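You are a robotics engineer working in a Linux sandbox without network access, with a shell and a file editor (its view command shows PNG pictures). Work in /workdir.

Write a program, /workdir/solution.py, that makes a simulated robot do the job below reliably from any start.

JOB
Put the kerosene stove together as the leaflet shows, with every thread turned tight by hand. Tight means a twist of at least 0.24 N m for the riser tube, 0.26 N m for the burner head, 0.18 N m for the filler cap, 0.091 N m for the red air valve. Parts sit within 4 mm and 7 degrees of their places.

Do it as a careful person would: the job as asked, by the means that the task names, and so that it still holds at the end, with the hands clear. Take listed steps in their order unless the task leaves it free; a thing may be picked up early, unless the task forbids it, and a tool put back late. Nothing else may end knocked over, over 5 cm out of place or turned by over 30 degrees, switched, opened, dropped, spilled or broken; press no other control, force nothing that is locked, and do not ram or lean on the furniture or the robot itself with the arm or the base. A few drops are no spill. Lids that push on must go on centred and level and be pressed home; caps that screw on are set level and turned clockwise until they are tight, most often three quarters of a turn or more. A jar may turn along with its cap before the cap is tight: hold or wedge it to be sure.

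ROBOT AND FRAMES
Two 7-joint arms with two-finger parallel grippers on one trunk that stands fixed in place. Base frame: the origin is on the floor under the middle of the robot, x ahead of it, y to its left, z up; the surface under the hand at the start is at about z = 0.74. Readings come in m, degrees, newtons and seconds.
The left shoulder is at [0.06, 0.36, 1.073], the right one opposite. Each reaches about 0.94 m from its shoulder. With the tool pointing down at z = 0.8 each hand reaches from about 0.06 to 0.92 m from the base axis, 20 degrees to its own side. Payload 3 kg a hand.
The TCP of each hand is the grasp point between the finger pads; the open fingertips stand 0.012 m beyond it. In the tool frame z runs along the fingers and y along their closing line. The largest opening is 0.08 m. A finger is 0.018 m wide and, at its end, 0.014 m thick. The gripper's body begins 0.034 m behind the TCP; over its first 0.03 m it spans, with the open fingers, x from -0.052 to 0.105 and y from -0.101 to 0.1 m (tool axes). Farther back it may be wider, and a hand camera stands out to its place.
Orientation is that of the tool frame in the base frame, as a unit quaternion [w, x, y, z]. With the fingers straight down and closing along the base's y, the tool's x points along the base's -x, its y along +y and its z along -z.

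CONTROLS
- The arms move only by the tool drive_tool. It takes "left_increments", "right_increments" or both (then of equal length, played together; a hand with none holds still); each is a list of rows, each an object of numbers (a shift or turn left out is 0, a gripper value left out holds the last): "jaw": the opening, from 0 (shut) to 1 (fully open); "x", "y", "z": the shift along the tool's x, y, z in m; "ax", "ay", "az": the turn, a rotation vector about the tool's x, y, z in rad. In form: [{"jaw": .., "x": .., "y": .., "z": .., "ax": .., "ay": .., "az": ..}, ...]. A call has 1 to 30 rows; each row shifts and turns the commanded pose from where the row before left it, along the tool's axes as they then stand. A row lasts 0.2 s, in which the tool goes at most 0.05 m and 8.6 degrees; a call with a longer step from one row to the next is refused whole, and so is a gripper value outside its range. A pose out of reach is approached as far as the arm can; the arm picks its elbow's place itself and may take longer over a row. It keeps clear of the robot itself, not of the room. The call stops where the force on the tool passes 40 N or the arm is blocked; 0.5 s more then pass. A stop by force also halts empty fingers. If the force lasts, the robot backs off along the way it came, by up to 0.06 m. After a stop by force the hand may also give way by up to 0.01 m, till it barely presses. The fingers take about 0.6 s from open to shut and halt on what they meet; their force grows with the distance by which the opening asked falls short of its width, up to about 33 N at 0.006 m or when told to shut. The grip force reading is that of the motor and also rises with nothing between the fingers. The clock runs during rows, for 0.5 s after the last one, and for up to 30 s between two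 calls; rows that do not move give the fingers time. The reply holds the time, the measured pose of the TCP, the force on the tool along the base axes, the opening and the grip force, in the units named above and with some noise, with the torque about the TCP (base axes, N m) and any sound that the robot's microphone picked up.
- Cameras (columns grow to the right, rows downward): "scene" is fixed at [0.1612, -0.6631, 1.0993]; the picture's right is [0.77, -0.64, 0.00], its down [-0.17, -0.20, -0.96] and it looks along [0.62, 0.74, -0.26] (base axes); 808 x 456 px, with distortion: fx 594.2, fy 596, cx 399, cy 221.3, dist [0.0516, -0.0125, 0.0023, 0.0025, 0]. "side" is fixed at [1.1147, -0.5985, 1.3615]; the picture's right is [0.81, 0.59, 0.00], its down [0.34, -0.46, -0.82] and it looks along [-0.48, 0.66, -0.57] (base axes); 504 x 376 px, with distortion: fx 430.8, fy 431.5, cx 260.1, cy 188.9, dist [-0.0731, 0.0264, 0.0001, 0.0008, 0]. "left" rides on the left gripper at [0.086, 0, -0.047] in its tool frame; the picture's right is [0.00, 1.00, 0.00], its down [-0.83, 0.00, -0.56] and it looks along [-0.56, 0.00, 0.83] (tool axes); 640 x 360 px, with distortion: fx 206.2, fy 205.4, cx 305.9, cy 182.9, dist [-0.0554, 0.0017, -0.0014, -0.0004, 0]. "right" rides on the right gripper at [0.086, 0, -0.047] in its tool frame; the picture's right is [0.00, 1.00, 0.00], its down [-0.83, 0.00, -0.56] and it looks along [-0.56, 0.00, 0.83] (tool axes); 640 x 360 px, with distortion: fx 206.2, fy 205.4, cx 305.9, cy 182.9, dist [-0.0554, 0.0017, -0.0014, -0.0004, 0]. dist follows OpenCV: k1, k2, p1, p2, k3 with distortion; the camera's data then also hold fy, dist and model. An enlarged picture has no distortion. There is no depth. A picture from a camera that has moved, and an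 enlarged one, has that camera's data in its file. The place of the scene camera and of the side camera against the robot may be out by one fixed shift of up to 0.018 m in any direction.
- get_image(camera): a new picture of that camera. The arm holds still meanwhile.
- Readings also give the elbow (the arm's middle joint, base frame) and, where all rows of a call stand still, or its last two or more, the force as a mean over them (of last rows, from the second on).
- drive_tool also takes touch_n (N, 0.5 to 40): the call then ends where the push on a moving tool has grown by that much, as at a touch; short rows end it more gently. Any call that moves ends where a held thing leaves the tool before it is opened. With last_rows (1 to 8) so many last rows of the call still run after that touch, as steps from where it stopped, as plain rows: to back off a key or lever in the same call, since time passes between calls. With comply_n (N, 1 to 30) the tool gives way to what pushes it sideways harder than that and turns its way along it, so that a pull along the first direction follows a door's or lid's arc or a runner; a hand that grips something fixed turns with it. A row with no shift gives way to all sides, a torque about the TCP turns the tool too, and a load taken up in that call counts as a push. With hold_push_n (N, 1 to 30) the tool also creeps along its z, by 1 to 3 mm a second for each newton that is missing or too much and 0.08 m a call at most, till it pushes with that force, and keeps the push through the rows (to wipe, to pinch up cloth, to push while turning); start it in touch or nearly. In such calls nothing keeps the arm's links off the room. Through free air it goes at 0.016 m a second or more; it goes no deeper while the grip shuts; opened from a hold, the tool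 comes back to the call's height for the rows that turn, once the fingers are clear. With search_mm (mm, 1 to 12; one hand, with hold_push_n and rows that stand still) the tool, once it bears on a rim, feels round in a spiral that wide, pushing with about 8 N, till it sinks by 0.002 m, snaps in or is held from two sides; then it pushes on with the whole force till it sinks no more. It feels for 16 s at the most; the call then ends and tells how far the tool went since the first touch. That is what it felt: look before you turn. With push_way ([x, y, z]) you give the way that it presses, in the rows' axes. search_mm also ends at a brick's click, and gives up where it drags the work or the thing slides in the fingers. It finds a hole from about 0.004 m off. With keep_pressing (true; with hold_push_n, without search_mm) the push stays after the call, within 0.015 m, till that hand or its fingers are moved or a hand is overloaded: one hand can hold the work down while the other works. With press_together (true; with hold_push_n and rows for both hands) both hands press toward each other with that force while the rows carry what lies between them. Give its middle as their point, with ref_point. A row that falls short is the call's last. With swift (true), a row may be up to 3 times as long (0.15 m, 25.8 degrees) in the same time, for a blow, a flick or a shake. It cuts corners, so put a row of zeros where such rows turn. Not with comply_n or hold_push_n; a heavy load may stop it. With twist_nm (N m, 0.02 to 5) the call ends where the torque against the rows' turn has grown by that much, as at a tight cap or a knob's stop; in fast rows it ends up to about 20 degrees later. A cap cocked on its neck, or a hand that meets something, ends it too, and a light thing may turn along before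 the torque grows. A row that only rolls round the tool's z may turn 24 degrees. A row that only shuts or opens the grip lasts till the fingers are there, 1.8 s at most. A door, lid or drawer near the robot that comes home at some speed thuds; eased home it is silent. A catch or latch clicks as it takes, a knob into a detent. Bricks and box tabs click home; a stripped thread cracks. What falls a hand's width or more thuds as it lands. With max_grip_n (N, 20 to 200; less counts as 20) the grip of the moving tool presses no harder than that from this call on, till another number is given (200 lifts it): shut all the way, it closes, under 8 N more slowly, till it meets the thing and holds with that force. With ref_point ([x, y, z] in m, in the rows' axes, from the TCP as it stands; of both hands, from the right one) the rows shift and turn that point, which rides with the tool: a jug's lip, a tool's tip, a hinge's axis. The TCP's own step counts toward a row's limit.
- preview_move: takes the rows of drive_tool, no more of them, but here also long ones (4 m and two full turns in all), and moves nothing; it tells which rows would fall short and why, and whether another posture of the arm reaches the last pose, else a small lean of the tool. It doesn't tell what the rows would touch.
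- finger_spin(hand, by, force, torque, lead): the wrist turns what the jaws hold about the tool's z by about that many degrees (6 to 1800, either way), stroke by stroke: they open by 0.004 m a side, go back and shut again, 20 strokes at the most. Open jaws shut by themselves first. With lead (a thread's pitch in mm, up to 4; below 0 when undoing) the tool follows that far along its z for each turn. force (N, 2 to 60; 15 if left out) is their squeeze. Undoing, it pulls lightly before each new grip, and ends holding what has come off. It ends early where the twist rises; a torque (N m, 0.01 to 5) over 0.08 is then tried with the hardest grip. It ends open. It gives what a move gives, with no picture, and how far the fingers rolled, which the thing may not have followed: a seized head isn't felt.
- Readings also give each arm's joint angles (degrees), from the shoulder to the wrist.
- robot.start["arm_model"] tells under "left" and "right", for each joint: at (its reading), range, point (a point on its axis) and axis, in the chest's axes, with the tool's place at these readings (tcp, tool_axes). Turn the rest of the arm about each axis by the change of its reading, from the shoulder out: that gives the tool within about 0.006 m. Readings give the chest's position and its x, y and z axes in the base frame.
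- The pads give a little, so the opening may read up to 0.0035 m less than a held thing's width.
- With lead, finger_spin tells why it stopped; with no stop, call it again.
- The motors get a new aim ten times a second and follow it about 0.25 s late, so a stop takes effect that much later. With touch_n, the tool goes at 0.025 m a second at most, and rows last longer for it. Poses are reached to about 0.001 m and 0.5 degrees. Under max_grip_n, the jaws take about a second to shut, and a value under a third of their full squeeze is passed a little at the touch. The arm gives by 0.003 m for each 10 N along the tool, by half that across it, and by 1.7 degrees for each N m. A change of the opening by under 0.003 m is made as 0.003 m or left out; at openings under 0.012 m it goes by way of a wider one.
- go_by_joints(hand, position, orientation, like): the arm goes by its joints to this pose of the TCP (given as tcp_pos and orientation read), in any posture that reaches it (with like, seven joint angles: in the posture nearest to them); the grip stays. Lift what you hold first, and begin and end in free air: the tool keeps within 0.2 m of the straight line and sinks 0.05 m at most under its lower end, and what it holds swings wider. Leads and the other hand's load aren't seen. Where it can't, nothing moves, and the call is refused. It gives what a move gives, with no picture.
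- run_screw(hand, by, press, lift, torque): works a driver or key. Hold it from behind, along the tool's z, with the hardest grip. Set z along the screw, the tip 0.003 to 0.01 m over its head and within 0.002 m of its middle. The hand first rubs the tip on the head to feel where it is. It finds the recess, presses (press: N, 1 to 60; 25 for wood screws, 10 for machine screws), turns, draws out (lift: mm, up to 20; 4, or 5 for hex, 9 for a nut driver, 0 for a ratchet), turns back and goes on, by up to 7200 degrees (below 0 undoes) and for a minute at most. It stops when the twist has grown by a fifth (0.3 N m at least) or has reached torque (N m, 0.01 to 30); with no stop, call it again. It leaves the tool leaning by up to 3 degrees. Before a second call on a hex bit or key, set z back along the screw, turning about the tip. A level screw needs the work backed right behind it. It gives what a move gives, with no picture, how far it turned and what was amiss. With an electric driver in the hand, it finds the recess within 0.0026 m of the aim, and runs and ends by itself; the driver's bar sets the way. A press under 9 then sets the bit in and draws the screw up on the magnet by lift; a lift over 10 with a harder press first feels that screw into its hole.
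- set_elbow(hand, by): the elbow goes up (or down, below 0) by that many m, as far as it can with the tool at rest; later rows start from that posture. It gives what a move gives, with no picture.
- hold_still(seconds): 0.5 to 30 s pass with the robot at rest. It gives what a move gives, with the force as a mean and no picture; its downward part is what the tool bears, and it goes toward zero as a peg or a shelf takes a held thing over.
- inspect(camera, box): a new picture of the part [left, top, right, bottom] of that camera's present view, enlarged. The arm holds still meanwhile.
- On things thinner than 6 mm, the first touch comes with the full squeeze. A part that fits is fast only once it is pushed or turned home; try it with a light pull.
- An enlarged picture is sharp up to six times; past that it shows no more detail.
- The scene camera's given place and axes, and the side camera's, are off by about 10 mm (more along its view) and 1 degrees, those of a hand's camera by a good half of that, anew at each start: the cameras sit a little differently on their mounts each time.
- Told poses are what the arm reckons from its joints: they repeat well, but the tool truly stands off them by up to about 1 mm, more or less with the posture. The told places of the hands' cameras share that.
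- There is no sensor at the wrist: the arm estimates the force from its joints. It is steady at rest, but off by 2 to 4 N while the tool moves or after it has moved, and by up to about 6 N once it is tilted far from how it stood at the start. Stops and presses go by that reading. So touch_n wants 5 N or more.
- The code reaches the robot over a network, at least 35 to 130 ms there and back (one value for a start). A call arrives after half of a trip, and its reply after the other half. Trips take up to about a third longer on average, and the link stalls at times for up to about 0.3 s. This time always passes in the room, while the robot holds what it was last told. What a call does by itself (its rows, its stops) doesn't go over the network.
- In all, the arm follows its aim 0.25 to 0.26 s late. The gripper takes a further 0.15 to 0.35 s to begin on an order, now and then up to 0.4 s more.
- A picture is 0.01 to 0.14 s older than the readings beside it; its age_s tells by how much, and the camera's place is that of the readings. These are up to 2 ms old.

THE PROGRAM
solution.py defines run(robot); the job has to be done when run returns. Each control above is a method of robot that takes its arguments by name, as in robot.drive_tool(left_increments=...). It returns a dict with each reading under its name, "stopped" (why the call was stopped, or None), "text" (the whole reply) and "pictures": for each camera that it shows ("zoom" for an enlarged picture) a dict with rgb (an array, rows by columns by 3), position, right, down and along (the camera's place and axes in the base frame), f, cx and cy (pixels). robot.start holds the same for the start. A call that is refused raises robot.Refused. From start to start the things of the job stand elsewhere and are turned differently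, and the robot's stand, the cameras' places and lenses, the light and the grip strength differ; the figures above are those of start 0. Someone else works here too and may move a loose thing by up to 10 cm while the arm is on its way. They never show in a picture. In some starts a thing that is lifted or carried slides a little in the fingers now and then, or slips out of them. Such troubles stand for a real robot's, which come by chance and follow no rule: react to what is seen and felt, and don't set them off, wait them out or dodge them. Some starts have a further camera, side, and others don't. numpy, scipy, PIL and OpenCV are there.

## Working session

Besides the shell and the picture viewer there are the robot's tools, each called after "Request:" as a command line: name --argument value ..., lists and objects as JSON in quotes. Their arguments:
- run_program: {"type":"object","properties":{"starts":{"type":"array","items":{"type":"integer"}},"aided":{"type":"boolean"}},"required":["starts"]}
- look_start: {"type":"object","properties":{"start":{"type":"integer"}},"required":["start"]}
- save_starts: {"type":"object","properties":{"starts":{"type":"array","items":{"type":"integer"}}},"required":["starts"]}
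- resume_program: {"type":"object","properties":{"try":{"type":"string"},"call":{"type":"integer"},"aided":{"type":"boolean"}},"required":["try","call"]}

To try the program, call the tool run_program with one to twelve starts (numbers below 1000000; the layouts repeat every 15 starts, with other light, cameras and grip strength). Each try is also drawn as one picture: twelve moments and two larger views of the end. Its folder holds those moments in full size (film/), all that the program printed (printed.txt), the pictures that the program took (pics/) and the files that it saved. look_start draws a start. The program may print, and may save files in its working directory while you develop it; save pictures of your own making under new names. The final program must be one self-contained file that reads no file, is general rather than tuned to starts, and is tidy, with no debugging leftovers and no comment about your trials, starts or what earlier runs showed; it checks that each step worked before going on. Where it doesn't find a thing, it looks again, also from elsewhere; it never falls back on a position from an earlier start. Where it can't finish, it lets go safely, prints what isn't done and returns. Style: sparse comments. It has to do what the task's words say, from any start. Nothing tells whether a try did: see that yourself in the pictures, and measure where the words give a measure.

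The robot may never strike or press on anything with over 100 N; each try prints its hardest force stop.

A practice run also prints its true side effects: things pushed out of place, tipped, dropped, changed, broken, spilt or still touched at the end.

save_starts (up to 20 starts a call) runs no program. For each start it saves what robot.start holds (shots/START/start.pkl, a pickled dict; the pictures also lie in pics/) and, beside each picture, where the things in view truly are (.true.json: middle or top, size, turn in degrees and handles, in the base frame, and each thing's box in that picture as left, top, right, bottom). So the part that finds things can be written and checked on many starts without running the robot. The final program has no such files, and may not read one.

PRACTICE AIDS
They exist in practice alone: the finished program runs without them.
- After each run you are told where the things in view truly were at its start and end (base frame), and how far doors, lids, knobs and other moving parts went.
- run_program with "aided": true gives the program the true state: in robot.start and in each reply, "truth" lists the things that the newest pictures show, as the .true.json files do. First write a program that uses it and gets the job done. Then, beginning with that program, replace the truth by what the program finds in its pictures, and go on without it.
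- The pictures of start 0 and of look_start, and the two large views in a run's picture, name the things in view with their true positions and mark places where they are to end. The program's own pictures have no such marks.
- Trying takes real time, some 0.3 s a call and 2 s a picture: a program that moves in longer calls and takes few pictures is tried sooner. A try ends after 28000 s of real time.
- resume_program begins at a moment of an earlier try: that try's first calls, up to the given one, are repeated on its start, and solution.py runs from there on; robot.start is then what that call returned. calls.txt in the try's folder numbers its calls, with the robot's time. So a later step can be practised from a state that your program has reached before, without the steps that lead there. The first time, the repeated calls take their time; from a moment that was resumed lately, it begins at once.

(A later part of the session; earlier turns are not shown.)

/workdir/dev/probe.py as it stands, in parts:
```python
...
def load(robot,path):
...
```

Request:
run_program --starts '[160,161,162,163,164,165,166,167,168,169,170,171]'

```text
start 160: the program ran to its end; ended at 1889 s after 1139 calls; force stops 0; side effects: none; picture: runs/045_start160/film.png
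truly, at the start (base frame, m): stove tank middle [0.704, 0.174, 0.798], turned 97.0 degrees; fuel strainer middle [0.664, -0.056, 0.751], turned -69.0 degrees; pump plunger middle [0.779, -0.201, 0.772], turned -77.0 degrees; copper spirit cup middle [0.63, 0.007, 0.746], turned -162.0 degrees; inner flame cap middle [0.889, -0.09, 0.747], turned 23.0 degrees; outer flame cap middle [0.631, -0.213, 0.753], turned 141.0 degrees; wind guard middle [0.776, -0.002, 0.757], turned 105.0 degrees; stove leg middle [0.82, -0.095, 0.828], turned -90.0 degrees; stove leg middle [0.82, -0.14, 0.828], turned -90.0 degrees; stove leg middle [0.82, -0.185, 0.828], turned -90.0 degrees; pan ring middle [0.809, 0.469, 0.747], turned 152.0 degrees; filler cap middle [0.641, 0.335, 0.756], turned -171.0 degrees; red air valve middle [0.601, 0.42, 0.746], turned 120.0 degrees; riser tube middle [0.865, 0.214, 0.753], turned 51.0 degrees; burner head middle [0.72, -0.345, 0.77], turned 157.0 degrees
truly, at the end (base frame, m): stove tank middle [0.705, 0.172, 0.798], turned 96.0 degrees; fuel strainer middle [0.727, 0.127, 0.837], turned 117.0 degrees; pump plunger middle [0.73, 0.247, 0.85], turned -153.0 degrees; copper spirit cup middle [0.696, 0.171, 0.86], turned 9.0 degrees; inner flame cap middle [0.696, 0.171, 0.915], turned 14.0 degrees; outer flame cap middle [0.697, 0.171, 0.915], turned 178.0 degrees; wind guard middle [0.696, 0.171, 0.907], turned -54.0 degrees; stove leg middle [0.645, 0.242, 0.868], turned -39.0 degrees; stove leg middle [0.66, 0.09, 0.868], turned -85.0 degrees; stove leg middle [0.783, 0.18, 0.868], turned -131.0 degrees; pan ring middle [0.691, 0.16, 0.947], turned -24.0 degrees; filler cap middle [0.728, 0.127, 0.845], turned 95.0 degrees; red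 air valve middle [0.728, 0.127, 0.861], turned 152.0 degrees; riser tube middle [0.696, 0.171, 0.849], turned 160.0 degrees; burner head middle [0.696, 0.171, 0.887], turned 94.0 degrees
Mishap: something on the table has moved.
The stove is put together.

start 161: the program ran to its end; ended at 2329 s after 1419 calls; force stops 0; side effects: gal riser on the floor; picture: runs/045_start161/film.png
truly, at the start (base frame, m): stove tank middle [0.705, -0.051, 0.798], turned -92.0 degrees; fuel strainer middle [0.668, 0.197, 0.751], turned 66.0 degrees; pump plunger middle [0.726, -0.225, 0.772], turned -87.0 degrees; copper spirit cup middle [0.672, -0.491, 0.746], turned 44.0 degrees; inner flame cap middle [0.841, -0.185, 0.747], turned 151.0 degrees; outer flame cap middle [0.928, -0.303, 0.753], turned -3.0 degrees; wind guard middle [0.641, -0.245, 0.757], turned 104.0 degrees; stove leg middle [0.821, -0.259, 0.828], turned -85.0 degrees; stove leg middle [0.825, -0.304, 0.828], turned -85.0 degrees; stove leg middle [0.829, -0.349, 0.828], turned -85.0 degrees; pan ring middle [0.792, 0.169, 0.747], turned 180.0 degrees; filler cap middle [0.755, 0.35, 0.756], turned -106.0 degrees; red air valve middle [0.645, 0.276, 0.746], turned 93.0 degrees; riser tube middle [0.572, 0.06, 0.753], turned -109.0 degrees; burner head middle [0.665, -0.347, 0.77], turned 88.0 degrees
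truly, at the end (base frame, m): stove tank middle [0.704, -0.05, 0.798], turned -92.0 degrees; fuel strainer middle [0.688, -0.003, 0.837], turned 48.0 degrees; pump plunger middle [0.668, -0.121, 0.85], turned 39.0 degrees; copper spirit cup middle [0.672, -0.491, 0.746], turned 44.0 degrees; inner flame cap middle [0.841, -0.185, 0.747], turned 151.0 degrees; outer flame cap middle [0.928, -0.303, 0.753], turned -3.0 degrees; wind guard middle [0.641, -0.245, 0.757], turned 104.0 degrees; stove leg middle [0.821, -0.259, 0.828], turned -85.0 degrees; stove leg middle [0.825, -0.304, 0.828], turned -85.0 degrees; stove leg middle [0.829, -0.349, 0.828], turned -85.0 degrees; pan ring middle [0.792, 0.169, 0.747], turned 180.0 degrees; filler cap middle [0.688, -0.002, 0.845], turned 145.0 degrees; red air valve middle [0.688, -0.002, 0.861], turned -25.0 degrees; riser tube middle [0.434, 0.963, 0.013], turned -57.0 degrees; burner head middle [0.665, -0.347, 0.77], turned 88.0 degrees
Mishap: the air valve does not go onto its seat.
Mishap: the riser tube slipped out of the fingers.
Mishap: the riser tube is not to be seen.
Mishap: the riser tube is not to be seen.
Mishap: the riser tube is not to be seen.
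Mishap: the riser tube is not to be seen.
Mishap: the riser tube is not to be seen.
Mishap: the riser tube is not to be seen.
Mishap: the riser tube is not to be seen.
Mishap: the riser tube is not to be seen.
Mishap: the riser tube is not to be seen.
Not done: riser tube, spirit cup, burner head, inner flame cap, outer flame cap, wind guard, leg 1, leg 2, leg 3, pan ring.

start 162: the program ran to its end; ended at 2646 s after 1669 calls; force stops 1, the hardest at 40 N; side effects: none; picture: runs/045_start162/film.png
truly, at the start (base frame, m): stove tank middle [0.663, -0.158, 0.798], turned 96.0 degrees; fuel strainer middle [0.711, -0.029, 0.751], turned -63.0 degrees; pump plunger middle [0.805, -0.156, 0.772], turned -23.0 degrees; copper spirit cup middle [0.587, -0.339, 0.746], turned 98.0 degrees; inner flame cap middle [0.878, -0.097, 0.747], turned 131.0 degrees; outer flame cap middle [0.687, -0.404, 0.753], turned 26.0 degrees; wind guard middle [0.697, -0.56, 0.757], turned -79.0 degrees; stove leg middle [0.819, -0.293, 0.828], turned -90.0 degrees; stove leg middle [0.819, -0.338, 0.828], turned -90.0 degrees; stove leg middle [0.819, -0.383, 0.828], turned -90.0 degrees; pan ring middle [0.697, 0.257, 0.747], turned 79.0 degrees; filler cap middle [0.617, 0.063, 0.756], turned -1.0 degrees; red air valve middle [0.826, 0.122, 0.746], turned 100.0 degrees; riser tube middle [0.663, -0.323, 0.753], turned 152.0 degrees; burner head middle [0.956, -0.391, 0.77], turned -49.0 degrees
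truly, at the end (base frame, m): stove tank middle [0.681, -0.005, 0.798], turned 148.0 degrees; fuel strainer middle [0.73, -0.015, 0.837], turned -48.0 degrees; pump plunger middle [0.637, 0.062, 0.85], turned -42.0 degrees; copper spirit cup middle [0.676, -0.013, 0.86], turned -52.0 degrees; inner flame cap middle [0.677, -0.013, 0.915], turned -139.0 degrees; outer flame cap middle [0.676, -0.013, 0.915], turned -110.0 degrees; wind guard middle [0.676, -0.013, 0.907], turned 69.0 degrees; stove leg middle [0.588, -0.009, 0.868], turned 152.0 degrees; stove leg middle [0.717, -0.091, 0.868], turned 159.0 degrees; stove leg middle [0.723, 0.061, 0.868], turned 151.0 degrees; pan ring middle [0.682, -0.002, 0.947], turned 148.0 degrees; filler cap middle [0.73, -0.015, 0.845], turned -13.0 degrees; red air valve middle [0.73, -0.015, 0.861], turned -33.0 degrees; riser tube middle [0.676, -0.013, 0.849], turned -123.0 degrees; burner head middle [0.676, -0.013, 0.887], turned 169.0 degrees
Mishap: the block cannot be moved aside.
Mishap: the plunger slipped out of the fingers.
Mishap: the block cannot be moved aside.
Mishap: the block cannot be moved aside.
Mishap: the grip on the strainer failed.
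Mishap: something on the table has moved.
Mishap: the block cannot be moved aside.
Mishap: the block cannot be moved aside.
Mishap: the air valve is not to be seen down on its seat.
Mishap: something on the table has moved.
Mishap: the block cannot be moved aside.
Mishap: the block cannot be moved aside.
Mishap: the block cannot be moved aside.
Mishap: the block cannot be moved aside.
Mishap: the block cannot be moved aside.
Mishap: the block cannot be moved aside.
Mishap: the block cannot be moved aside.
Mishap: the block cannot be moved aside.
Mishap: the block cannot be moved aside.
The stove is put together.

start 163: the program ran to its end; ended at 1773 s after 1098 calls; force stops 0; side effects: none; picture: runs/045_start163/film.png
truly, at the start (base frame, m): stove tank middle [0.729, 0.013, 0.798], turned -1.0 degrees; fuel strainer middle [0.595, 0.378, 0.751], turned -62.0 degrees; pump plunger middle [0.884, -0.054, 0.772], turned 16.0 degrees; copper spirit cup middle [0.591, -0.031, 0.746], turned -172.0 degrees; inner flame cap middle [0.716, -0.12, 0.747], turned 173.0 degrees; outer flame cap middle [0.923, -0.266, 0.753], turned -26.0 degrees; wind guard middle [0.634, -0.299, 0.757], turned -151.0 degrees; stove leg middle [0.82, -0.195, 0.828], turned -90.0 degrees; stove leg middle [0.82, -0.24, 0.828], turned -90.0 degrees; stove leg middle [0.82, -0.285, 0.828], turned -90.0 degrees; pan ring middle [0.811, 0.255, 0.747], turned -28.0 degrees; filler cap middle [0.651, 0.329, 0.756], turned -34.0 degrees; red air valve middle [0.602, 0.238, 0.746], turned -28.0 degrees; riser tube middle [0.604, -0.193, 0.753], turned 109.0 degrees; burner head middle [0.743, -0.3, 0.77], turned 151.0 degrees; parts block middle [0.82, -0.295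, 0.753], turned -90.0 degrees
truly, at the end (base frame, m): stove tank middle [0.727, -0.001, 0.798], turned -16.0 degrees; fuel strainer middle [0.677, -0.005, 0.837], turned 150.0 degrees; pump plunger middle [0.787, -0.054, 0.85], turned 132.0 degrees; copper spirit cup middle [0.729, 0.007, 0.86], turned 149.0 degrees; inner flame cap middle [0.73, 0.007, 0.915], turned 67.0 degrees; outer flame cap middle [0.729, 0.008, 0.915], turned -72.0 degrees; wind guard middle [0.729, 0.007, 0.907], turned 102.0 degrees; stove leg middle [0.815, 0.028, 0.868], turned 1.0 degrees; stove leg middle [0.669, 0.071, 0.868], turned -28.0 degrees; stove leg middle [0.704, -0.077, 0.868], turned -28.0 degrees; pan ring middle [0.721, 0.016, 0.947], turned -136.0 degrees; filler cap middle [0.677, -0.005, 0.845], turned 118.0 degrees; red air valve middle [0.677, -0.005, 0.861], turned 48.0 degrees; riser tube middle [0.729, 0.007, 0.849], turned 74.0 degrees; burner head middle [0.729, 0.007, 0.887], turned 102.0 degrees
Mishap: the air valve is not to be seen down on its seat.
The stove is put together.

start 164: the program ran to its end; ended at 1612 s after 993 calls; force stops 0; side effects: none; picture: runs/045_start164/film.png
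truly, at the start (base frame, m): stove tank middle [0.745, 0.126, 0.798], turned 167.0 degrees; fuel strainer middle [0.568, 0.196, 0.751], turned 146.0 degrees; pump plunger middle [0.822, -0.014, 0.772], turned -56.0 degrees; copper spirit cup middle [0.76, -0.025, 0.746], turned 10.0 degrees; inner flame cap middle [0.638, -0.192, 0.747], turned -145.0 degrees; outer flame cap middle [0.609, -0.032, 0.753], turned 50.0 degrees; wind guard middle [0.664, -0.283, 0.757], turned -98.0 degrees; stove leg middle [0.82, -0.095, 0.828], turned -90.0 degrees; stove leg middle [0.82, -0.14, 0.828], turned -90.0 degrees; stove leg middle [0.82, -0.185, 0.828], turned -90.0 degrees; pan ring middle [0.799, 0.359, 0.747], turned -92.0 degrees; filler cap middle [0.728, 0.521, 0.756], turned -38.0 degrees; red air valve middle [0.622, 0.319, 0.746], turned -82.0 degrees; riser tube middle [0.716, -0.213, 0.753], turned -150.0 degrees; burner head middle [0.879, -0.329, 0.764], turned 123.0 degrees
truly, at the end (base frame, m): stove tank middle [0.747, 0.126, 0.798], turned 168.0 degrees; fuel strainer middle [0.795, 0.134, 0.837], turned 118.0 degrees; pump plunger middle [0.682, 0.174, 0.85], turned -88.0 degrees; copper spirit cup middle [0.745, 0.118, 0.86], turned -84.0 degrees; inner flame cap middle [0.744, 0.118, 0.915], turned 53.0 degrees; outer flame cap middle [0.744, 0.117, 0.915], turned -143.0 degrees; wind guard middle [0.745, 0.117, 0.907], turned 175.0 degrees; stove leg middle [0.661, 0.09, 0.868], turned 123.0 degrees; stove leg middle [0.81, 0.058, 0.868], turned 2.0 degrees; stove leg middle [0.763, 0.204, 0.868], turned -163.0 degrees; pan ring middle [0.754, 0.109, 0.947], turned 48.0 degrees; filler cap middle [0.796, 0.134, 0.845], turned 107.0 degrees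; red air valve middle [0.796, 0.134, 0.861], turned -16.0 degrees; riser tube middle [0.745, 0.118, 0.849], turned -102.0 degrees; burner head middle [0.745, 0.118, 0.887], turned -133.0 degrees
Mishap: something on the table has moved.
Mishap: the leg 1 is not to be seen down on its seat.
The stove is put together.

start 165: the program ran to its end; ended at 1760 s after 1114 calls; force stops 0; side effects: none; picture: runs/045_start165/film.png
truly, at the start (base frame, m): stove tank middle [0.661, 0.035, 0.798], turned 9.0 degrees; fuel strainer middle [0.607, 0.347, 0.751], turned -23.0 degrees; pump plunger middle [0.926, -0.201, 0.772], turned -29.0 degrees; copper spirit cup middle [0.837, -0.081, 0.746], turned -127.0 degrees; inner flame cap middle [0.748, -0.201, 0.747], turned -142.0 degrees; outer flame cap middle [0.806, 0.092, 0.753], turned 67.0 degrees; wind guard middle [0.655, -0.272, 0.757], turned 46.0 degrees; stove leg middle [0.822, -0.173, 0.828], turned -90.0 degrees; stove leg middle [0.822, -0.218, 0.828], turned -90.0 degrees; stove leg middle [0.822, -0.263, 0.828], turned -90.0 degrees; pan ring middle [0.771, 0.266, 0.747], turned 103.0 degrees; filler cap middle [0.748, 0.417, 0.756], turned -87.0 degrees; red air valve middle [0.598, 0.395, 0.746], turned 83.0 degrees; riser tube middle [0.66, -0.126, 0.753], turned 138.0 degrees; burner head middle [0.639, -0.362, 0.77], turned 11.0 degrees; parts block middle [0.822, -0.273, 0.753], turned -90.0 degrees
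truly, at the end (base frame, m): stove tank middle [0.66, 0.033, 0.798], turned 8.0 degrees; fuel strainer middle [0.617, 0.008, 0.837], turned 26.0 degrees; pump plunger middle [0.737, 0.011, 0.85], turned -25.0 degrees; copper spirit cup middle [0.659, 0.042, 0.86], turned 146.0 degrees; inner flame cap middle [0.659, 0.042, 0.915], turned 166.0 degrees; outer flame cap middle [0.658, 0.043, 0.915], turned 1.0 degrees; wind guard middle [0.66, 0.042, 0.907], turned -80.0 degrees; stove leg middle [0.728, 0.097, 0.868], turned -24.0 degrees; stove leg middle [0.577, 0.075, 0.868], turned -3.0 degrees; stove leg middle [0.672, -0.045, 0.868], turned -4.0 degrees; pan ring middle [0.66, 0.031, 0.947], turned 8.0 degrees; filler cap middle [0.617, 0.009, 0.845], turned -93.0 degrees; red air valve middle [0.617, 0.009, 0.861], turned 85.0 degrees; riser tube middle [0.659, 0.042, 0.849], turned 79.0 degrees; burner head middle [0.659, 0.042, 0.887], turned -113.0 degrees
The stove is put together.

start 166: the program ran to its end; ended at 3140 s after 1923 calls; force stops 0; side effects: gal inner cap on the floor; picture: runs/045_start166/film.png
truly, at the start (base frame, m): stove tank middle [0.673, -0.028, 0.798], turned -6.0 degrees; fuel strainer middle [0.662, 0.118, 0.751], turned 45.0 degrees; pump plunger middle [0.837, -0.446, 0.772], turned -157.0 degrees; copper spirit cup middle [0.816, -0.045, 0.746], turned -155.0 degrees; inner flame cap middle [0.586, -0.222, 0.747], turned 35.0 degrees; outer flame cap middle [0.655, -0.267, 0.753], turned 172.0 degrees; wind guard middle [0.73, -0.197, 0.757], turned 87.0 degrees; stove leg middle [0.812, -0.214, 0.828], turned -91.0 degrees; stove leg middle [0.811, -0.259, 0.828], turned -91.0 degrees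; stove leg middle [0.81, -0.304, 0.828], turned -91.0 degrees; pan ring middle [0.78, 0.297, 0.747], turned -47.0 degrees; filler cap middle [0.813, 0.041, 0.756], turned 152.0 degrees; red air valve middle [0.806, 0.119, 0.746], turned -84.0 degrees; riser tube middle [0.595, -0.277, 0.753], turned -106.0 degrees; burner head middle [0.862, -0.147, 0.77], turned 82.0 degrees; parts block middle [0.81, -0.314, 0.753], turned -91.0 degrees
truly, at the end (base frame, m): stove tank middle [0.683, 0.061, 0.798], turned -7.0 degrees; fuel strainer middle [0.635, 0.049, 0.837], turned -87.0 degrees; pump plunger middle [0.751, 0.019, 0.85], turned 117.0 degrees; copper spirit cup middle [0.685, 0.069, 0.86], turned -48.0 degrees; inner flame cap middle [0.148, -0.53, 0.007], turned -36.0 degrees; outer flame cap middle [0.655, -0.267, 0.753], turned 172.0 degrees; wind guard middle [0.73, -0.197, 0.757], turned 87.0 degrees; stove leg middle [0.812, -0.214, 0.828], turned -91.0 degrees; stove leg middle [0.811, -0.259, 0.828], turned -91.0 degrees; stove leg middle [0.81, -0.304, 0.828], turned -91.0 degrees; pan ring middle [0.78, 0.297, 0.747], turned -47.0 degrees; filler cap middle [0.635, 0.049, 0.845], turned 80.0 degrees; red air valve middle [0.635, 0.049, 0.861], turned 81.0 degrees; riser tube middle [0.684, 0.07, 0.849], turned -65.0 degrees; burner head middle [0.684, 0.07, 0.887], turned -151.0 degrees
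Mishap: the strainer slipped out of the fingers.
Mishap: the grip on the riser tube failed.
Mishap: something on the table has moved.
Mishap: the inner flame cap slipped out of the fingers.
Mishap: the inner flame cap is not to be seen.
Mishap: the inner flame cap is not to be seen.
Mishap: the inner flame cap is not to be seen.
Mishap: the inner flame cap is not to be seen.
Mishap: the inner flame cap is not to be seen.
Mishap: the inner flame cap is not to be seen.
Mishap: the inner flame cap is not to be seen.
Mishap: the inner flame cap is not to be seen.
Mishap: the inner flame cap is not to be seen.
Not done: inner flame cap, outer flame cap, wind guard, leg 1, leg 2, leg 3, pan ring.

start 167: the program ran to its end; ended at 1602 s after 995 calls; force stops 0; side effects: none; picture: runs/045_start167/film.png
truly, at the start (base frame, m): stove tank middle [0.701, 0.05, 0.798], turned -90.0 degrees; fuel strainer middle [0.77, 0.179, 0.751], turned -147.0 degrees; pump plunger middle [0.656, -0.107, 0.772], turned 53.0 degrees; copper spirit cup middle [0.73, -0.183, 0.746], turned -166.0 degrees; inner flame cap middle [0.764, -0.252, 0.747], turned 66.0 degrees; outer flame cap middle [0.762, -0.081, 0.753], turned -53.0 degrees; wind guard middle [0.849, -0.368, 0.757], turned -40.0 degrees; stove leg middle [0.876, -0.079, 0.828], turned -99.0 degrees; stove leg middle [0.868, -0.123, 0.828], turned -99.0 degrees; stove leg middle [0.861, -0.168, 0.828], turned -99.0 degrees; pan ring middle [0.777, 0.477, 0.747], turned 71.0 degrees; filler cap middle [0.632, 0.214, 0.756], turned -179.0 degrees; red air valve middle [0.84, 0.202, 0.746], turned -77.0 degrees; riser tube middle [0.581, 0.203, 0.753], turned -111.0 degrees; burner head middle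 [0.652, -0.229, 0.77], turned 1.0 degrees; parts block middle [0.86, -0.177, 0.753], turned -99.0 degrees
truly, at the end (base frame, m): stove tank middle [0.699, 0.053, 0.798], turned -91.0 degrees; fuel strainer middle [0.682, 0.099, 0.837], turned 93.0 degrees; pump plunger middle [0.666, -0.02, 0.85], turned -91.0 degrees; copper spirit cup middle [0.709, 0.052, 0.86], turned 67.0 degrees; inner flame cap middle [0.708, 0.053, 0.915], turned -54.0 degrees; outer flame cap middle [0.708, 0.053, 0.915], turned -83.0 degrees; wind guard middle [0.709, 0.053, 0.907], turned 168.0 degrees; stove leg middle [0.752, -0.024, 0.868], turned 29.0 degrees; stove leg middle [0.753, 0.129, 0.868], turned -62.0 degrees; stove leg middle [0.62, 0.053, 0.868], turned -148.0 degrees; pan ring middle [0.696, 0.052, 0.947], turned -90.0 degrees; filler cap middle [0.682, 0.1, 0.845], turned 116.0 degrees; red air valve middle [0.682, 0.1, 0.861], turned -33.0 degrees; riser tube middle [0.708, 0.053, 0.849], turned -93.0 degrees; burner head middle [0.708, 0.053, 0.887], turned 10.0 degrees
The stove is put together.

start 168: the program ran to its end; ended at 1773 s after 1083 calls; force stops 0; side effects: none; picture: runs/045_start168/film.png
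truly, at the start (base frame, m): stove tank middle [0.812, 0.168, 0.798], turned -13.0 degrees; fuel strainer middle [0.62, 0.251, 0.751], turned -51.0 degrees; pump plunger middle [0.861, 0.006, 0.772], turned -130.0 degrees; copper spirit cup middle [0.616, -0.074, 0.746], turned -108.0 degrees; inner flame cap middle [0.819, -0.404, 0.747], turned -100.0 degrees; outer flame cap middle [0.627, 0.007, 0.753], turned 139.0 degrees; wind guard middle [0.734, -0.061, 0.757], turned -43.0 degrees; stove leg middle [0.82, -0.095, 0.828], turned -90.0 degrees; stove leg middle [0.82, -0.14, 0.828], turned -90.0 degrees; stove leg middle [0.82, -0.185, 0.828], turned -90.0 degrees; pan ring middle [0.78, 0.454, 0.747], turned 43.0 degrees; filler cap middle [0.674, 0.068, 0.756], turned 174.0 degrees; red air valve middle [0.602, 0.097, 0.746], turned 92.0 degrees; riser tube middle [0.709, -0.297, 0.753], turned -180.0 degrees; burner head middle [0.9, -0.12, 0.77], turned -82.0 degrees; parts block middle [0.82, -0.195, 0.753], turned -90.0 degrees
truly, at the end (base frame, m): stove tank middle [0.776, 0.172, 0.798], turned -49.0 degrees; fuel strainer middle [0.732, 0.195, 0.837], turned 112.0 degrees; pump plunger middle [0.799, 0.096, 0.85], turned -155.0 degrees; copper spirit cup middle [0.783, 0.178, 0.86], turned 146.0 degrees; inner flame cap middle [0.782, 0.178, 0.915], turned -149.0 degrees; outer flame cap middle [0.783, 0.178, 0.915], turned 89.0 degrees; wind guard middle [0.783, 0.178, 0.907], turned -91.0 degrees; stove leg middle [0.866, 0.15, 0.868], turned -21.0 degrees; stove leg middle [0.765, 0.264, 0.868], turned 180.0 degrees; stove leg middle [0.717, 0.12, 0.868], turned 160.0 degrees; pan ring middle [0.773, 0.169, 0.947], turned -49.0 degrees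; filler cap middle [0.731, 0.196, 0.845], turned 93.0 degrees; red air valve middle [0.731, 0.196, 0.861], turned 23.0 degrees; riser tube middle [0.783, 0.178, 0.849], turned -167.0 degrees; burner head middle [0.783, 0.178, 0.887], turned -77.0 degrees
The stove is put together.

start 169: the program ran to its end; ended at 1979 s after 1222 calls; force stops 0; side effects: none; picture: runs/045_start169/film.png
truly, at the start (base frame, m): stove tank middle [0.661, 0.106, 0.798], turned -89.0 degrees; fuel strainer middle [0.696, 0.362, 0.751], turned -28.0 degrees; pump plunger middle [0.729, -0.266, 0.772], turned 8.0 degrees; copper spirit cup middle [0.726, -0.36, 0.746], turned 50.0 degrees; inner flame cap middle [0.661, -0.077, 0.747], turned 74.0 degrees; outer flame cap middle [0.842, 0.198, 0.753], turned 95.0 degrees; wind guard middle [0.591, -0.221, 0.757], turned 178.0 degrees; stove leg middle [0.841, -0.105, 0.828], turned -98.0 degrees; stove leg middle [0.834, -0.149, 0.828], turned -98.0 degrees; stove leg middle [0.828, -0.194, 0.828], turned -98.0 degrees; pan ring middle [0.849, 0.457, 0.747], turned -66.0 degrees; filler cap middle [0.845, 0.13, 0.756], turned -2.0 degrees; red air valve middle [0.694, 0.259, 0.746], turned -124.0 degrees; riser tube middle [0.659, -0.134, 0.753], turned -48.0 degrees; burner head middle [0.883, 0.003, 0.77], turned 129.0 degrees; parts block middle [0.826, -0.204, 0.753], turned -98.0 degrees
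truly, at the end (base frame, m): stove tank middle [0.692, 0.231, 0.798], turned -100.0 degrees; fuel strainer middle [0.682, 0.28, 0.837], turned 127.0 degrees; pump plunger middle [0.647, 0.164, 0.85], turned 5.0 degrees; copper spirit cup middle [0.701, 0.229, 0.86], turned -115.0 degrees; inner flame cap middle [0.701, 0.229, 0.915], turned -100.0 degrees; outer flame cap middle [0.701, 0.229, 0.915], turned -172.0 degrees; wind guard middle [0.7, 0.229, 0.907], turned 168.0 degrees; stove leg middle [0.731, 0.146, 0.868], turned -52.0 degrees; stove leg middle [0.756, 0.297, 0.868], turned 176.0 degrees; stove leg middle [0.613, 0.244, 0.868], turned -173.0 degrees; pan ring middle [0.708, 0.238, 0.947], turned 141.0 degrees; filler cap middle [0.682, 0.28, 0.845], turned 80.0 degrees; red air valve middle [0.682, 0.28, 0.861], turned -4.0 degrees; riser tube middle [0.701, 0.229, 0.849], turned -174.0 degrees; burner head middle [0.701, 0.229, 0.887], turned -151.0 degrees
The stove is put together.

start 170: the program ran to its end; ended at 1761 s after 1108 calls; force stops 0; side effects: none; picture: runs/045_start170/film.png
truly, at the start (base frame, m): stove tank middle [0.69, -0.045, 0.798], turned -2.0 degrees; fuel strainer middle [0.642, 0.355, 0.751], turned 36.0 degrees; pump plunger middle [0.706, -0.397, 0.772], turned -104.0 degrees; copper spirit cup middle [0.59, -0.199, 0.746], turned -43.0 degrees; inner flame cap middle [0.807, -0.16, 0.747], turned -90.0 degrees; outer flame cap middle [0.906, -0.118, 0.753], turned 154.0 degrees; wind guard middle [0.61, -0.391, 0.757], turned 67.0 degrees; stove leg middle [0.8, -0.238, 0.828], turned -93.0 degrees; stove leg middle [0.797, -0.283, 0.828], turned -93.0 degrees; stove leg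 middle [0.795, -0.328, 0.828], turned -93.0 degrees; pan ring middle [0.836, 0.347, 0.747], turned -11.0 degrees; filler cap middle [0.861, 0.035, 0.756], turned -93.0 degrees; red air valve middle [0.567, 0.336, 0.746], turned -75.0 degrees; riser tube middle [0.715, -0.27, 0.753], turned 10.0 degrees; burner head middle [0.803, -0.481, 0.77], turned 79.0 degrees
truly, at the end (base frame, m): stove tank middle [0.705, 0.046, 0.798], turned -13.0 degrees; fuel strainer middle [0.656, 0.039, 0.837], turned -172.0 degrees; pump plunger middle [0.769, -0.002, 0.85], turned 145.0 degrees; copper spirit cup middle [0.707, 0.055, 0.86], turned 59.0 degrees; inner flame cap middle [0.707, 0.054, 0.915], turned 93.0 degrees; outer flame cap middle [0.708, 0.055, 0.915], turned -55.0 degrees; wind guard middle [0.707, 0.055, 0.907], turned 130.0 degrees; stove leg middle [0.791, 0.081, 0.868], turned 32.0 degrees; stove leg middle [0.642, 0.114, 0.868], turned -25.0 degrees; stove leg middle [0.688, -0.031, 0.868], turned -25.0 degrees; pan ring middle [0.699, 0.064, 0.947], turned -132.0 degrees; filler cap middle [0.655, 0.039, 0.845], turned 168.0 degrees; red air valve middle [0.655, 0.039, 0.861], turned 76.0 degrees; riser tube middle [0.707, 0.055, 0.849], turned -54.0 degrees; burner head middle [0.707, 0.055, 0.887], turned 51.0 degrees
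Mishap: the grip on the riser tube failed.
Mishap: something on the table has moved.
The stove is put together.

start 171: the program ran to its end; ended at 1670 s after 1056 calls; force stops 0; side effects: none; picture: runs/045_start171/film.png
truly, at the start (base frame, m): stove tank middle [0.618, 0.041, 0.796], turned 164.0 degrees; fuel strainer middle [0.599, 0.281, 0.751], turned 13.0 degrees; pump plunger middle [0.951, -0.335, 0.772], turned -61.0 degrees; copper spirit cup middle [0.607, -0.37, 0.746], turned 113.0 degrees; inner flame cap middle [0.837, 0.069, 0.747], turned -143.0 degrees; outer flame cap middle [0.706, -0.185, 0.753], turned 36.0 degrees; wind guard middle [0.603, -0.226, 0.757], turned 114.0 degrees; stove leg middle [0.792, -0.077, 0.828], turned -68.0 degrees; stove leg middle [0.809, -0.119, 0.828], turned -68.0 degrees; stove leg middle [0.826, -0.161, 0.828], turned -68.0 degrees; pan ring middle [0.75, 0.283, 0.747], turned 86.0 degrees; filler cap middle [0.832, 0.134, 0.756], turned 59.0 degrees; red air valve middle [0.617, 0.42, 0.746], turned 97.0 degrees; riser tube middle [0.701, -0.271, 0.753], turned -52.0 degrees; burner head middle [0.841, -0.357, 0.77], turned 75.0 degrees
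truly, at the end (base frame, m): stove tank middle [0.663, 0.028, 0.798], turned -161.0 degrees; fuel strainer middle [0.701, 0.061, 0.837], turned 78.0 degrees; pump plunger middle [0.584, 0.036, 0.85], turned -64.0 degrees; copper spirit cup middle [0.666, 0.02, 0.86], turned -63.0 degrees; inner flame cap middle [0.666, 0.02, 0.915], turned 147.0 degrees; outer flame cap middle [0.667, 0.02, 0.915], turned -124.0 degrees; wind guard middle [0.666, 0.02, 0.907], turned 163.0 degrees; stove leg middle [0.609, -0.047, 0.868], turned -161.0 degrees; stove leg middle [0.753, 0.003, 0.868], turned -161.0 degrees; stove leg middle [0.637, 0.103, 0.868], turned -162.0 degrees; pan ring middle [0.659, 0.012, 0.947], turned -41.0 degrees; filler cap middle [0.702, 0.061, 0.845], turned 47.0 degrees; red air valve middle [0.702, 0.061, 0.861], turned -15.0 degrees; riser tube middle [0.666, 0.02, 0.849], turned -101.0 degrees; burner head middle [0.666, 0.02, 0.887], turned -92.0 degrees
The stove is put together.
```

```bash
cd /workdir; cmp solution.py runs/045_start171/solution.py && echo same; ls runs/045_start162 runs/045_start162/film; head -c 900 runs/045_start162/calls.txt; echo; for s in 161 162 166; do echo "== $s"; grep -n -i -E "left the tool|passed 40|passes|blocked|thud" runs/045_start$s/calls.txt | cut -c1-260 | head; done
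```

```text
same
runs/045_start162:
calls.txt
film
film.png
pics
printed.txt
solution.py

runs/045_start162/film:
00_0s.png
01_48s.png
02_113s.png
03_243s.png
04_397s.png
05_629s.png
06_866s.png
07_1069s.png
08_1319s.png
09_1804s.png
10_2220s.png
11_2646s.png
1 1.2 s drive_tool
2 2.2 s drive_tool
3 2.2 s inspect
4 3.9 s drive_tool
5 4.8 s drive_tool
6 4.9 s inspect
7 5.2 s inspect
8 7.2 s drive_tool
9 8.1 s drive_tool
10 8.2 s inspect
11 9.8 s drive_tool
12 10.8 s drive_tool
13 10.9 s inspect
14 11.0 s inspect
15 12.6 s go_by_joints
16 14.3 s go_by_joints
17 15.0 s go_by_joints
18 16.7 s go_by_joints
19 17.5 s go_by_joints
20 18.6 s drive_tool
21 18.7 s get_image
22 19.2 s inspect
23 22.4 s inspect
24 24.2 s inspect
25 25.0 s inspect
26 28.8 s go_by_joints
27 30.3 s go_by_joints
28 31.5 s drive_tool
29 31.5 s get_image
30 32.1 s inspect
31 36.3 s inspect
32 38.1 s inspect
33 40.4 s inspect
34 42.0 s inspect
35 43.3 s inspect
36 46.5 s go_by_joints
37 48.5 s go_by_joints
38 49.3 s go_by_joints
39 50.1 s go_by_joints
40 52.6 s go_by_joints
41 55.2 s go_by_joints
42 56.7 s go_by_joints
43 57.9 s drive_tool
44 57.9 s get_image
45 58.5 s inspect
4
== 161
== 162
== 166
```

View /workdir/runs/045_start162/film.png

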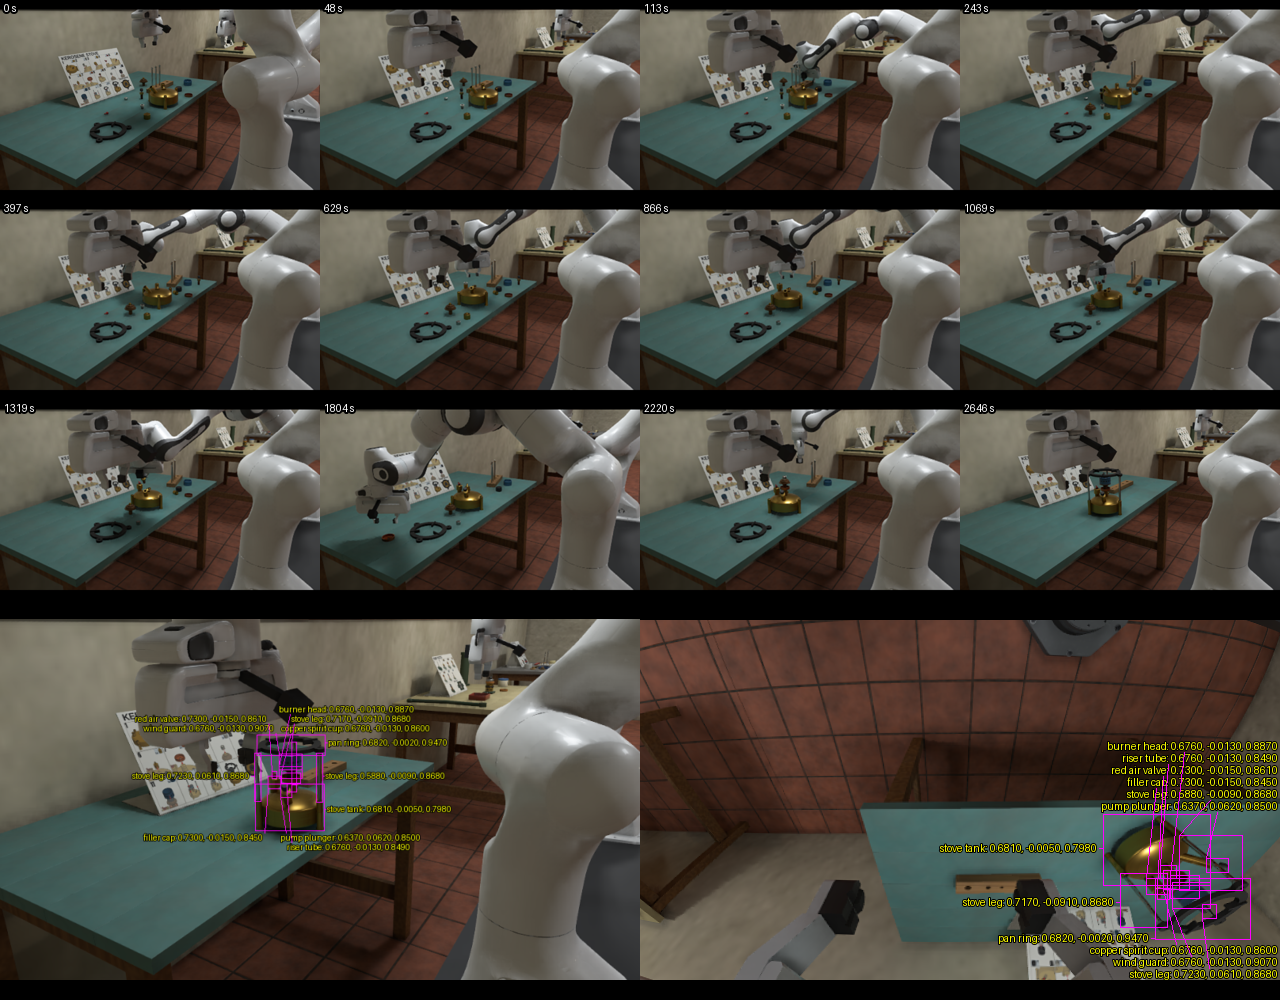

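```bash
cd /workdir && for s in 161 162 166; do echo "== $s"; awk 'NF>4' runs/045_start$s/calls.txt | grep -v -i -E "torque|changed" | cut -c1-220 | head -12; done; awk 'NF>4' runs/045_start162/calls.txt | cut -d' ' -f4-12 | sed 's/[0-9.]\+/N/g' | sort | uniq -c | sort -rn | head; ls runs/045_start162/pics | wc -l; python3 - <<'E'
import glob,cv2,numpy as np
ims=[]
for s in range(160,172):
    im=cv2.imread(sorted(glob.glob(f'/workdir/runs/045_start{s}/film/*.png'))[-1])
    im=cv2.resize((255*(im/255.)**0.7).astype('uint8'),(520,293),interpolation=cv2.INTER_AREA)
    cv2.putText(im,str(s),(8,26),0,0.9,(0,255,255),2); ims.append(im)
cv2.imwrite('/workdir/view/ends045.png',np.vstack([np.hstack(ims[k:k+3]) for k in range(0,12,3)]))
E
```

```text
== 161
== 162
== 166
606
```

View /workdir/view/ends045.png

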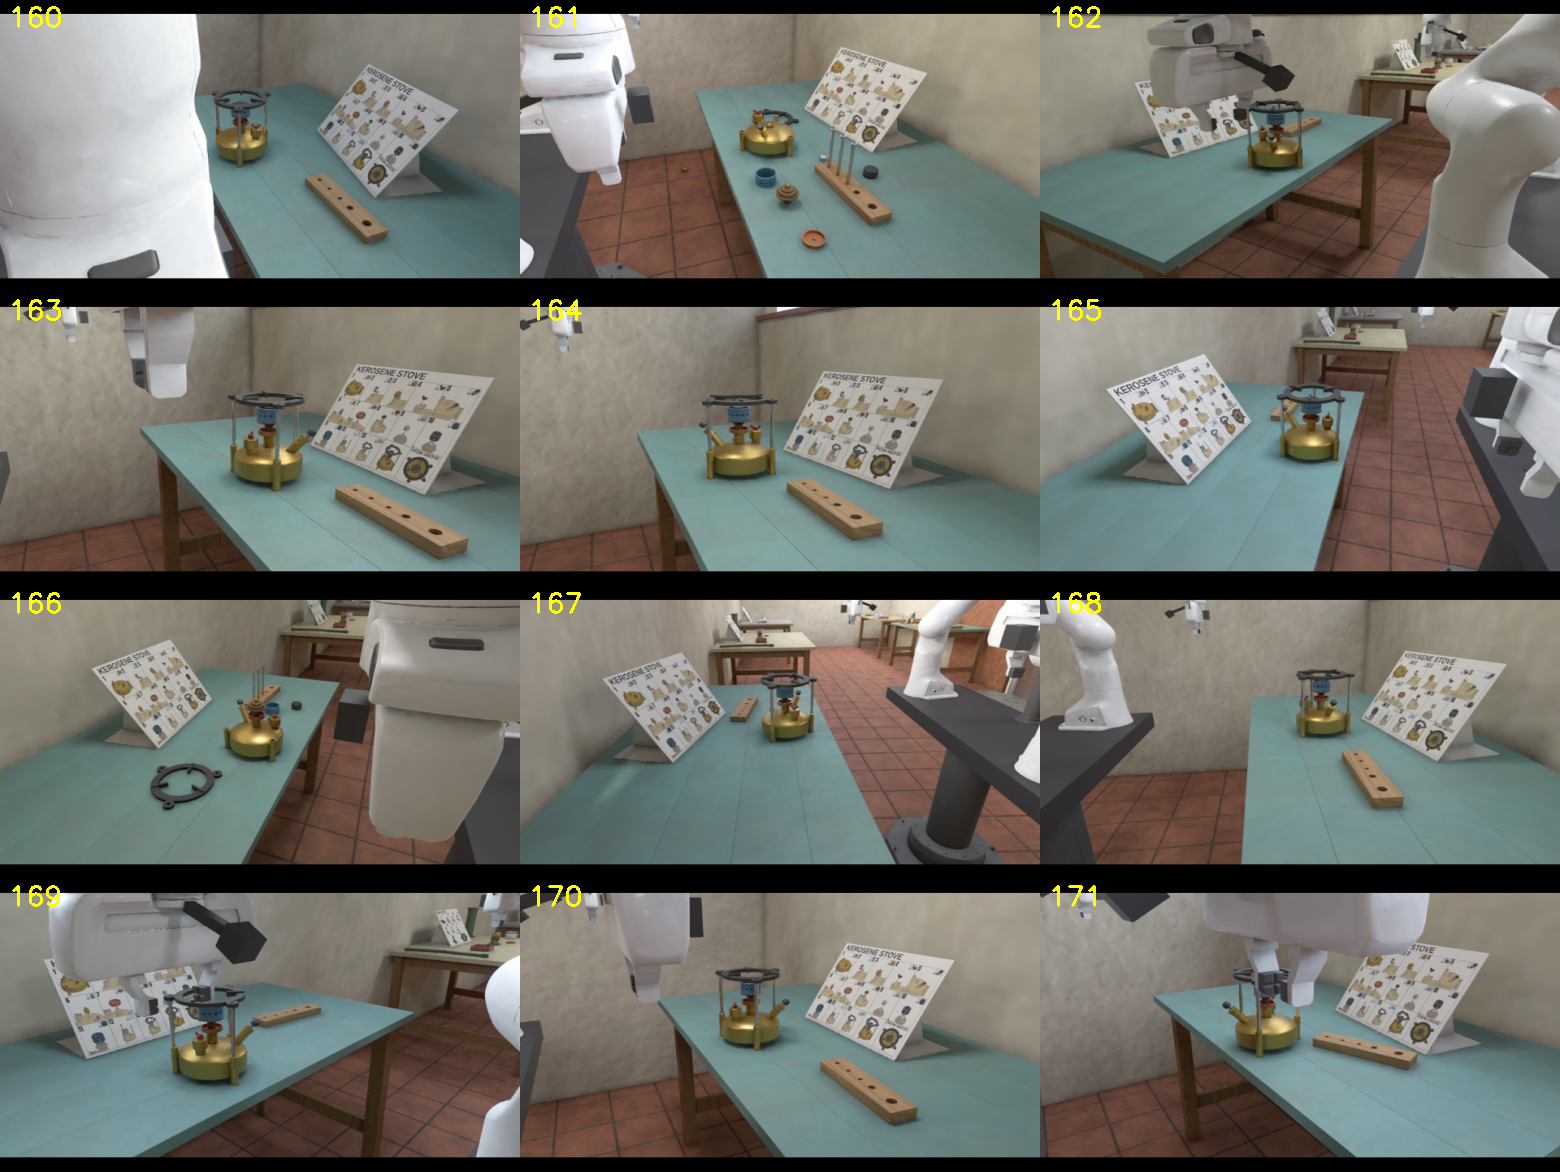

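```bash
cd /workdir; ls runs/045_start162/pics | head -6; ls runs/045_start162/pics | tail -3; python3 - <<'E'
import glob,json,numpy as np
for s in (161,166):
    print('==',s)
    fs=sorted(glob.glob(f'/workdir/runs/045_start{s}/pics/*.json'),key=lambda f:int(f.split('/')[-1].split('_')[0]))
    calls=[l.split() for l in open(f'/workdir/runs/045_start{s}/calls.txt')]
    print(len(fs),len(calls),list(json.load(open(fs[5])).keys()))
E
```

```text
000_left.json
000_left.png
000_right.json
000_right.png
000_scene.json
000_scene.png
991_right.png
992_zoom.json
992_zoom.png
== 161
333 1419 ['position', 'right', 'down', 'along', 'f', 'cx', 'cy', 'age_s']
== 166
470 1923 ['position', 'right', 'down', 'along', 'f', 'cx', 'cy', 'age_s']
```

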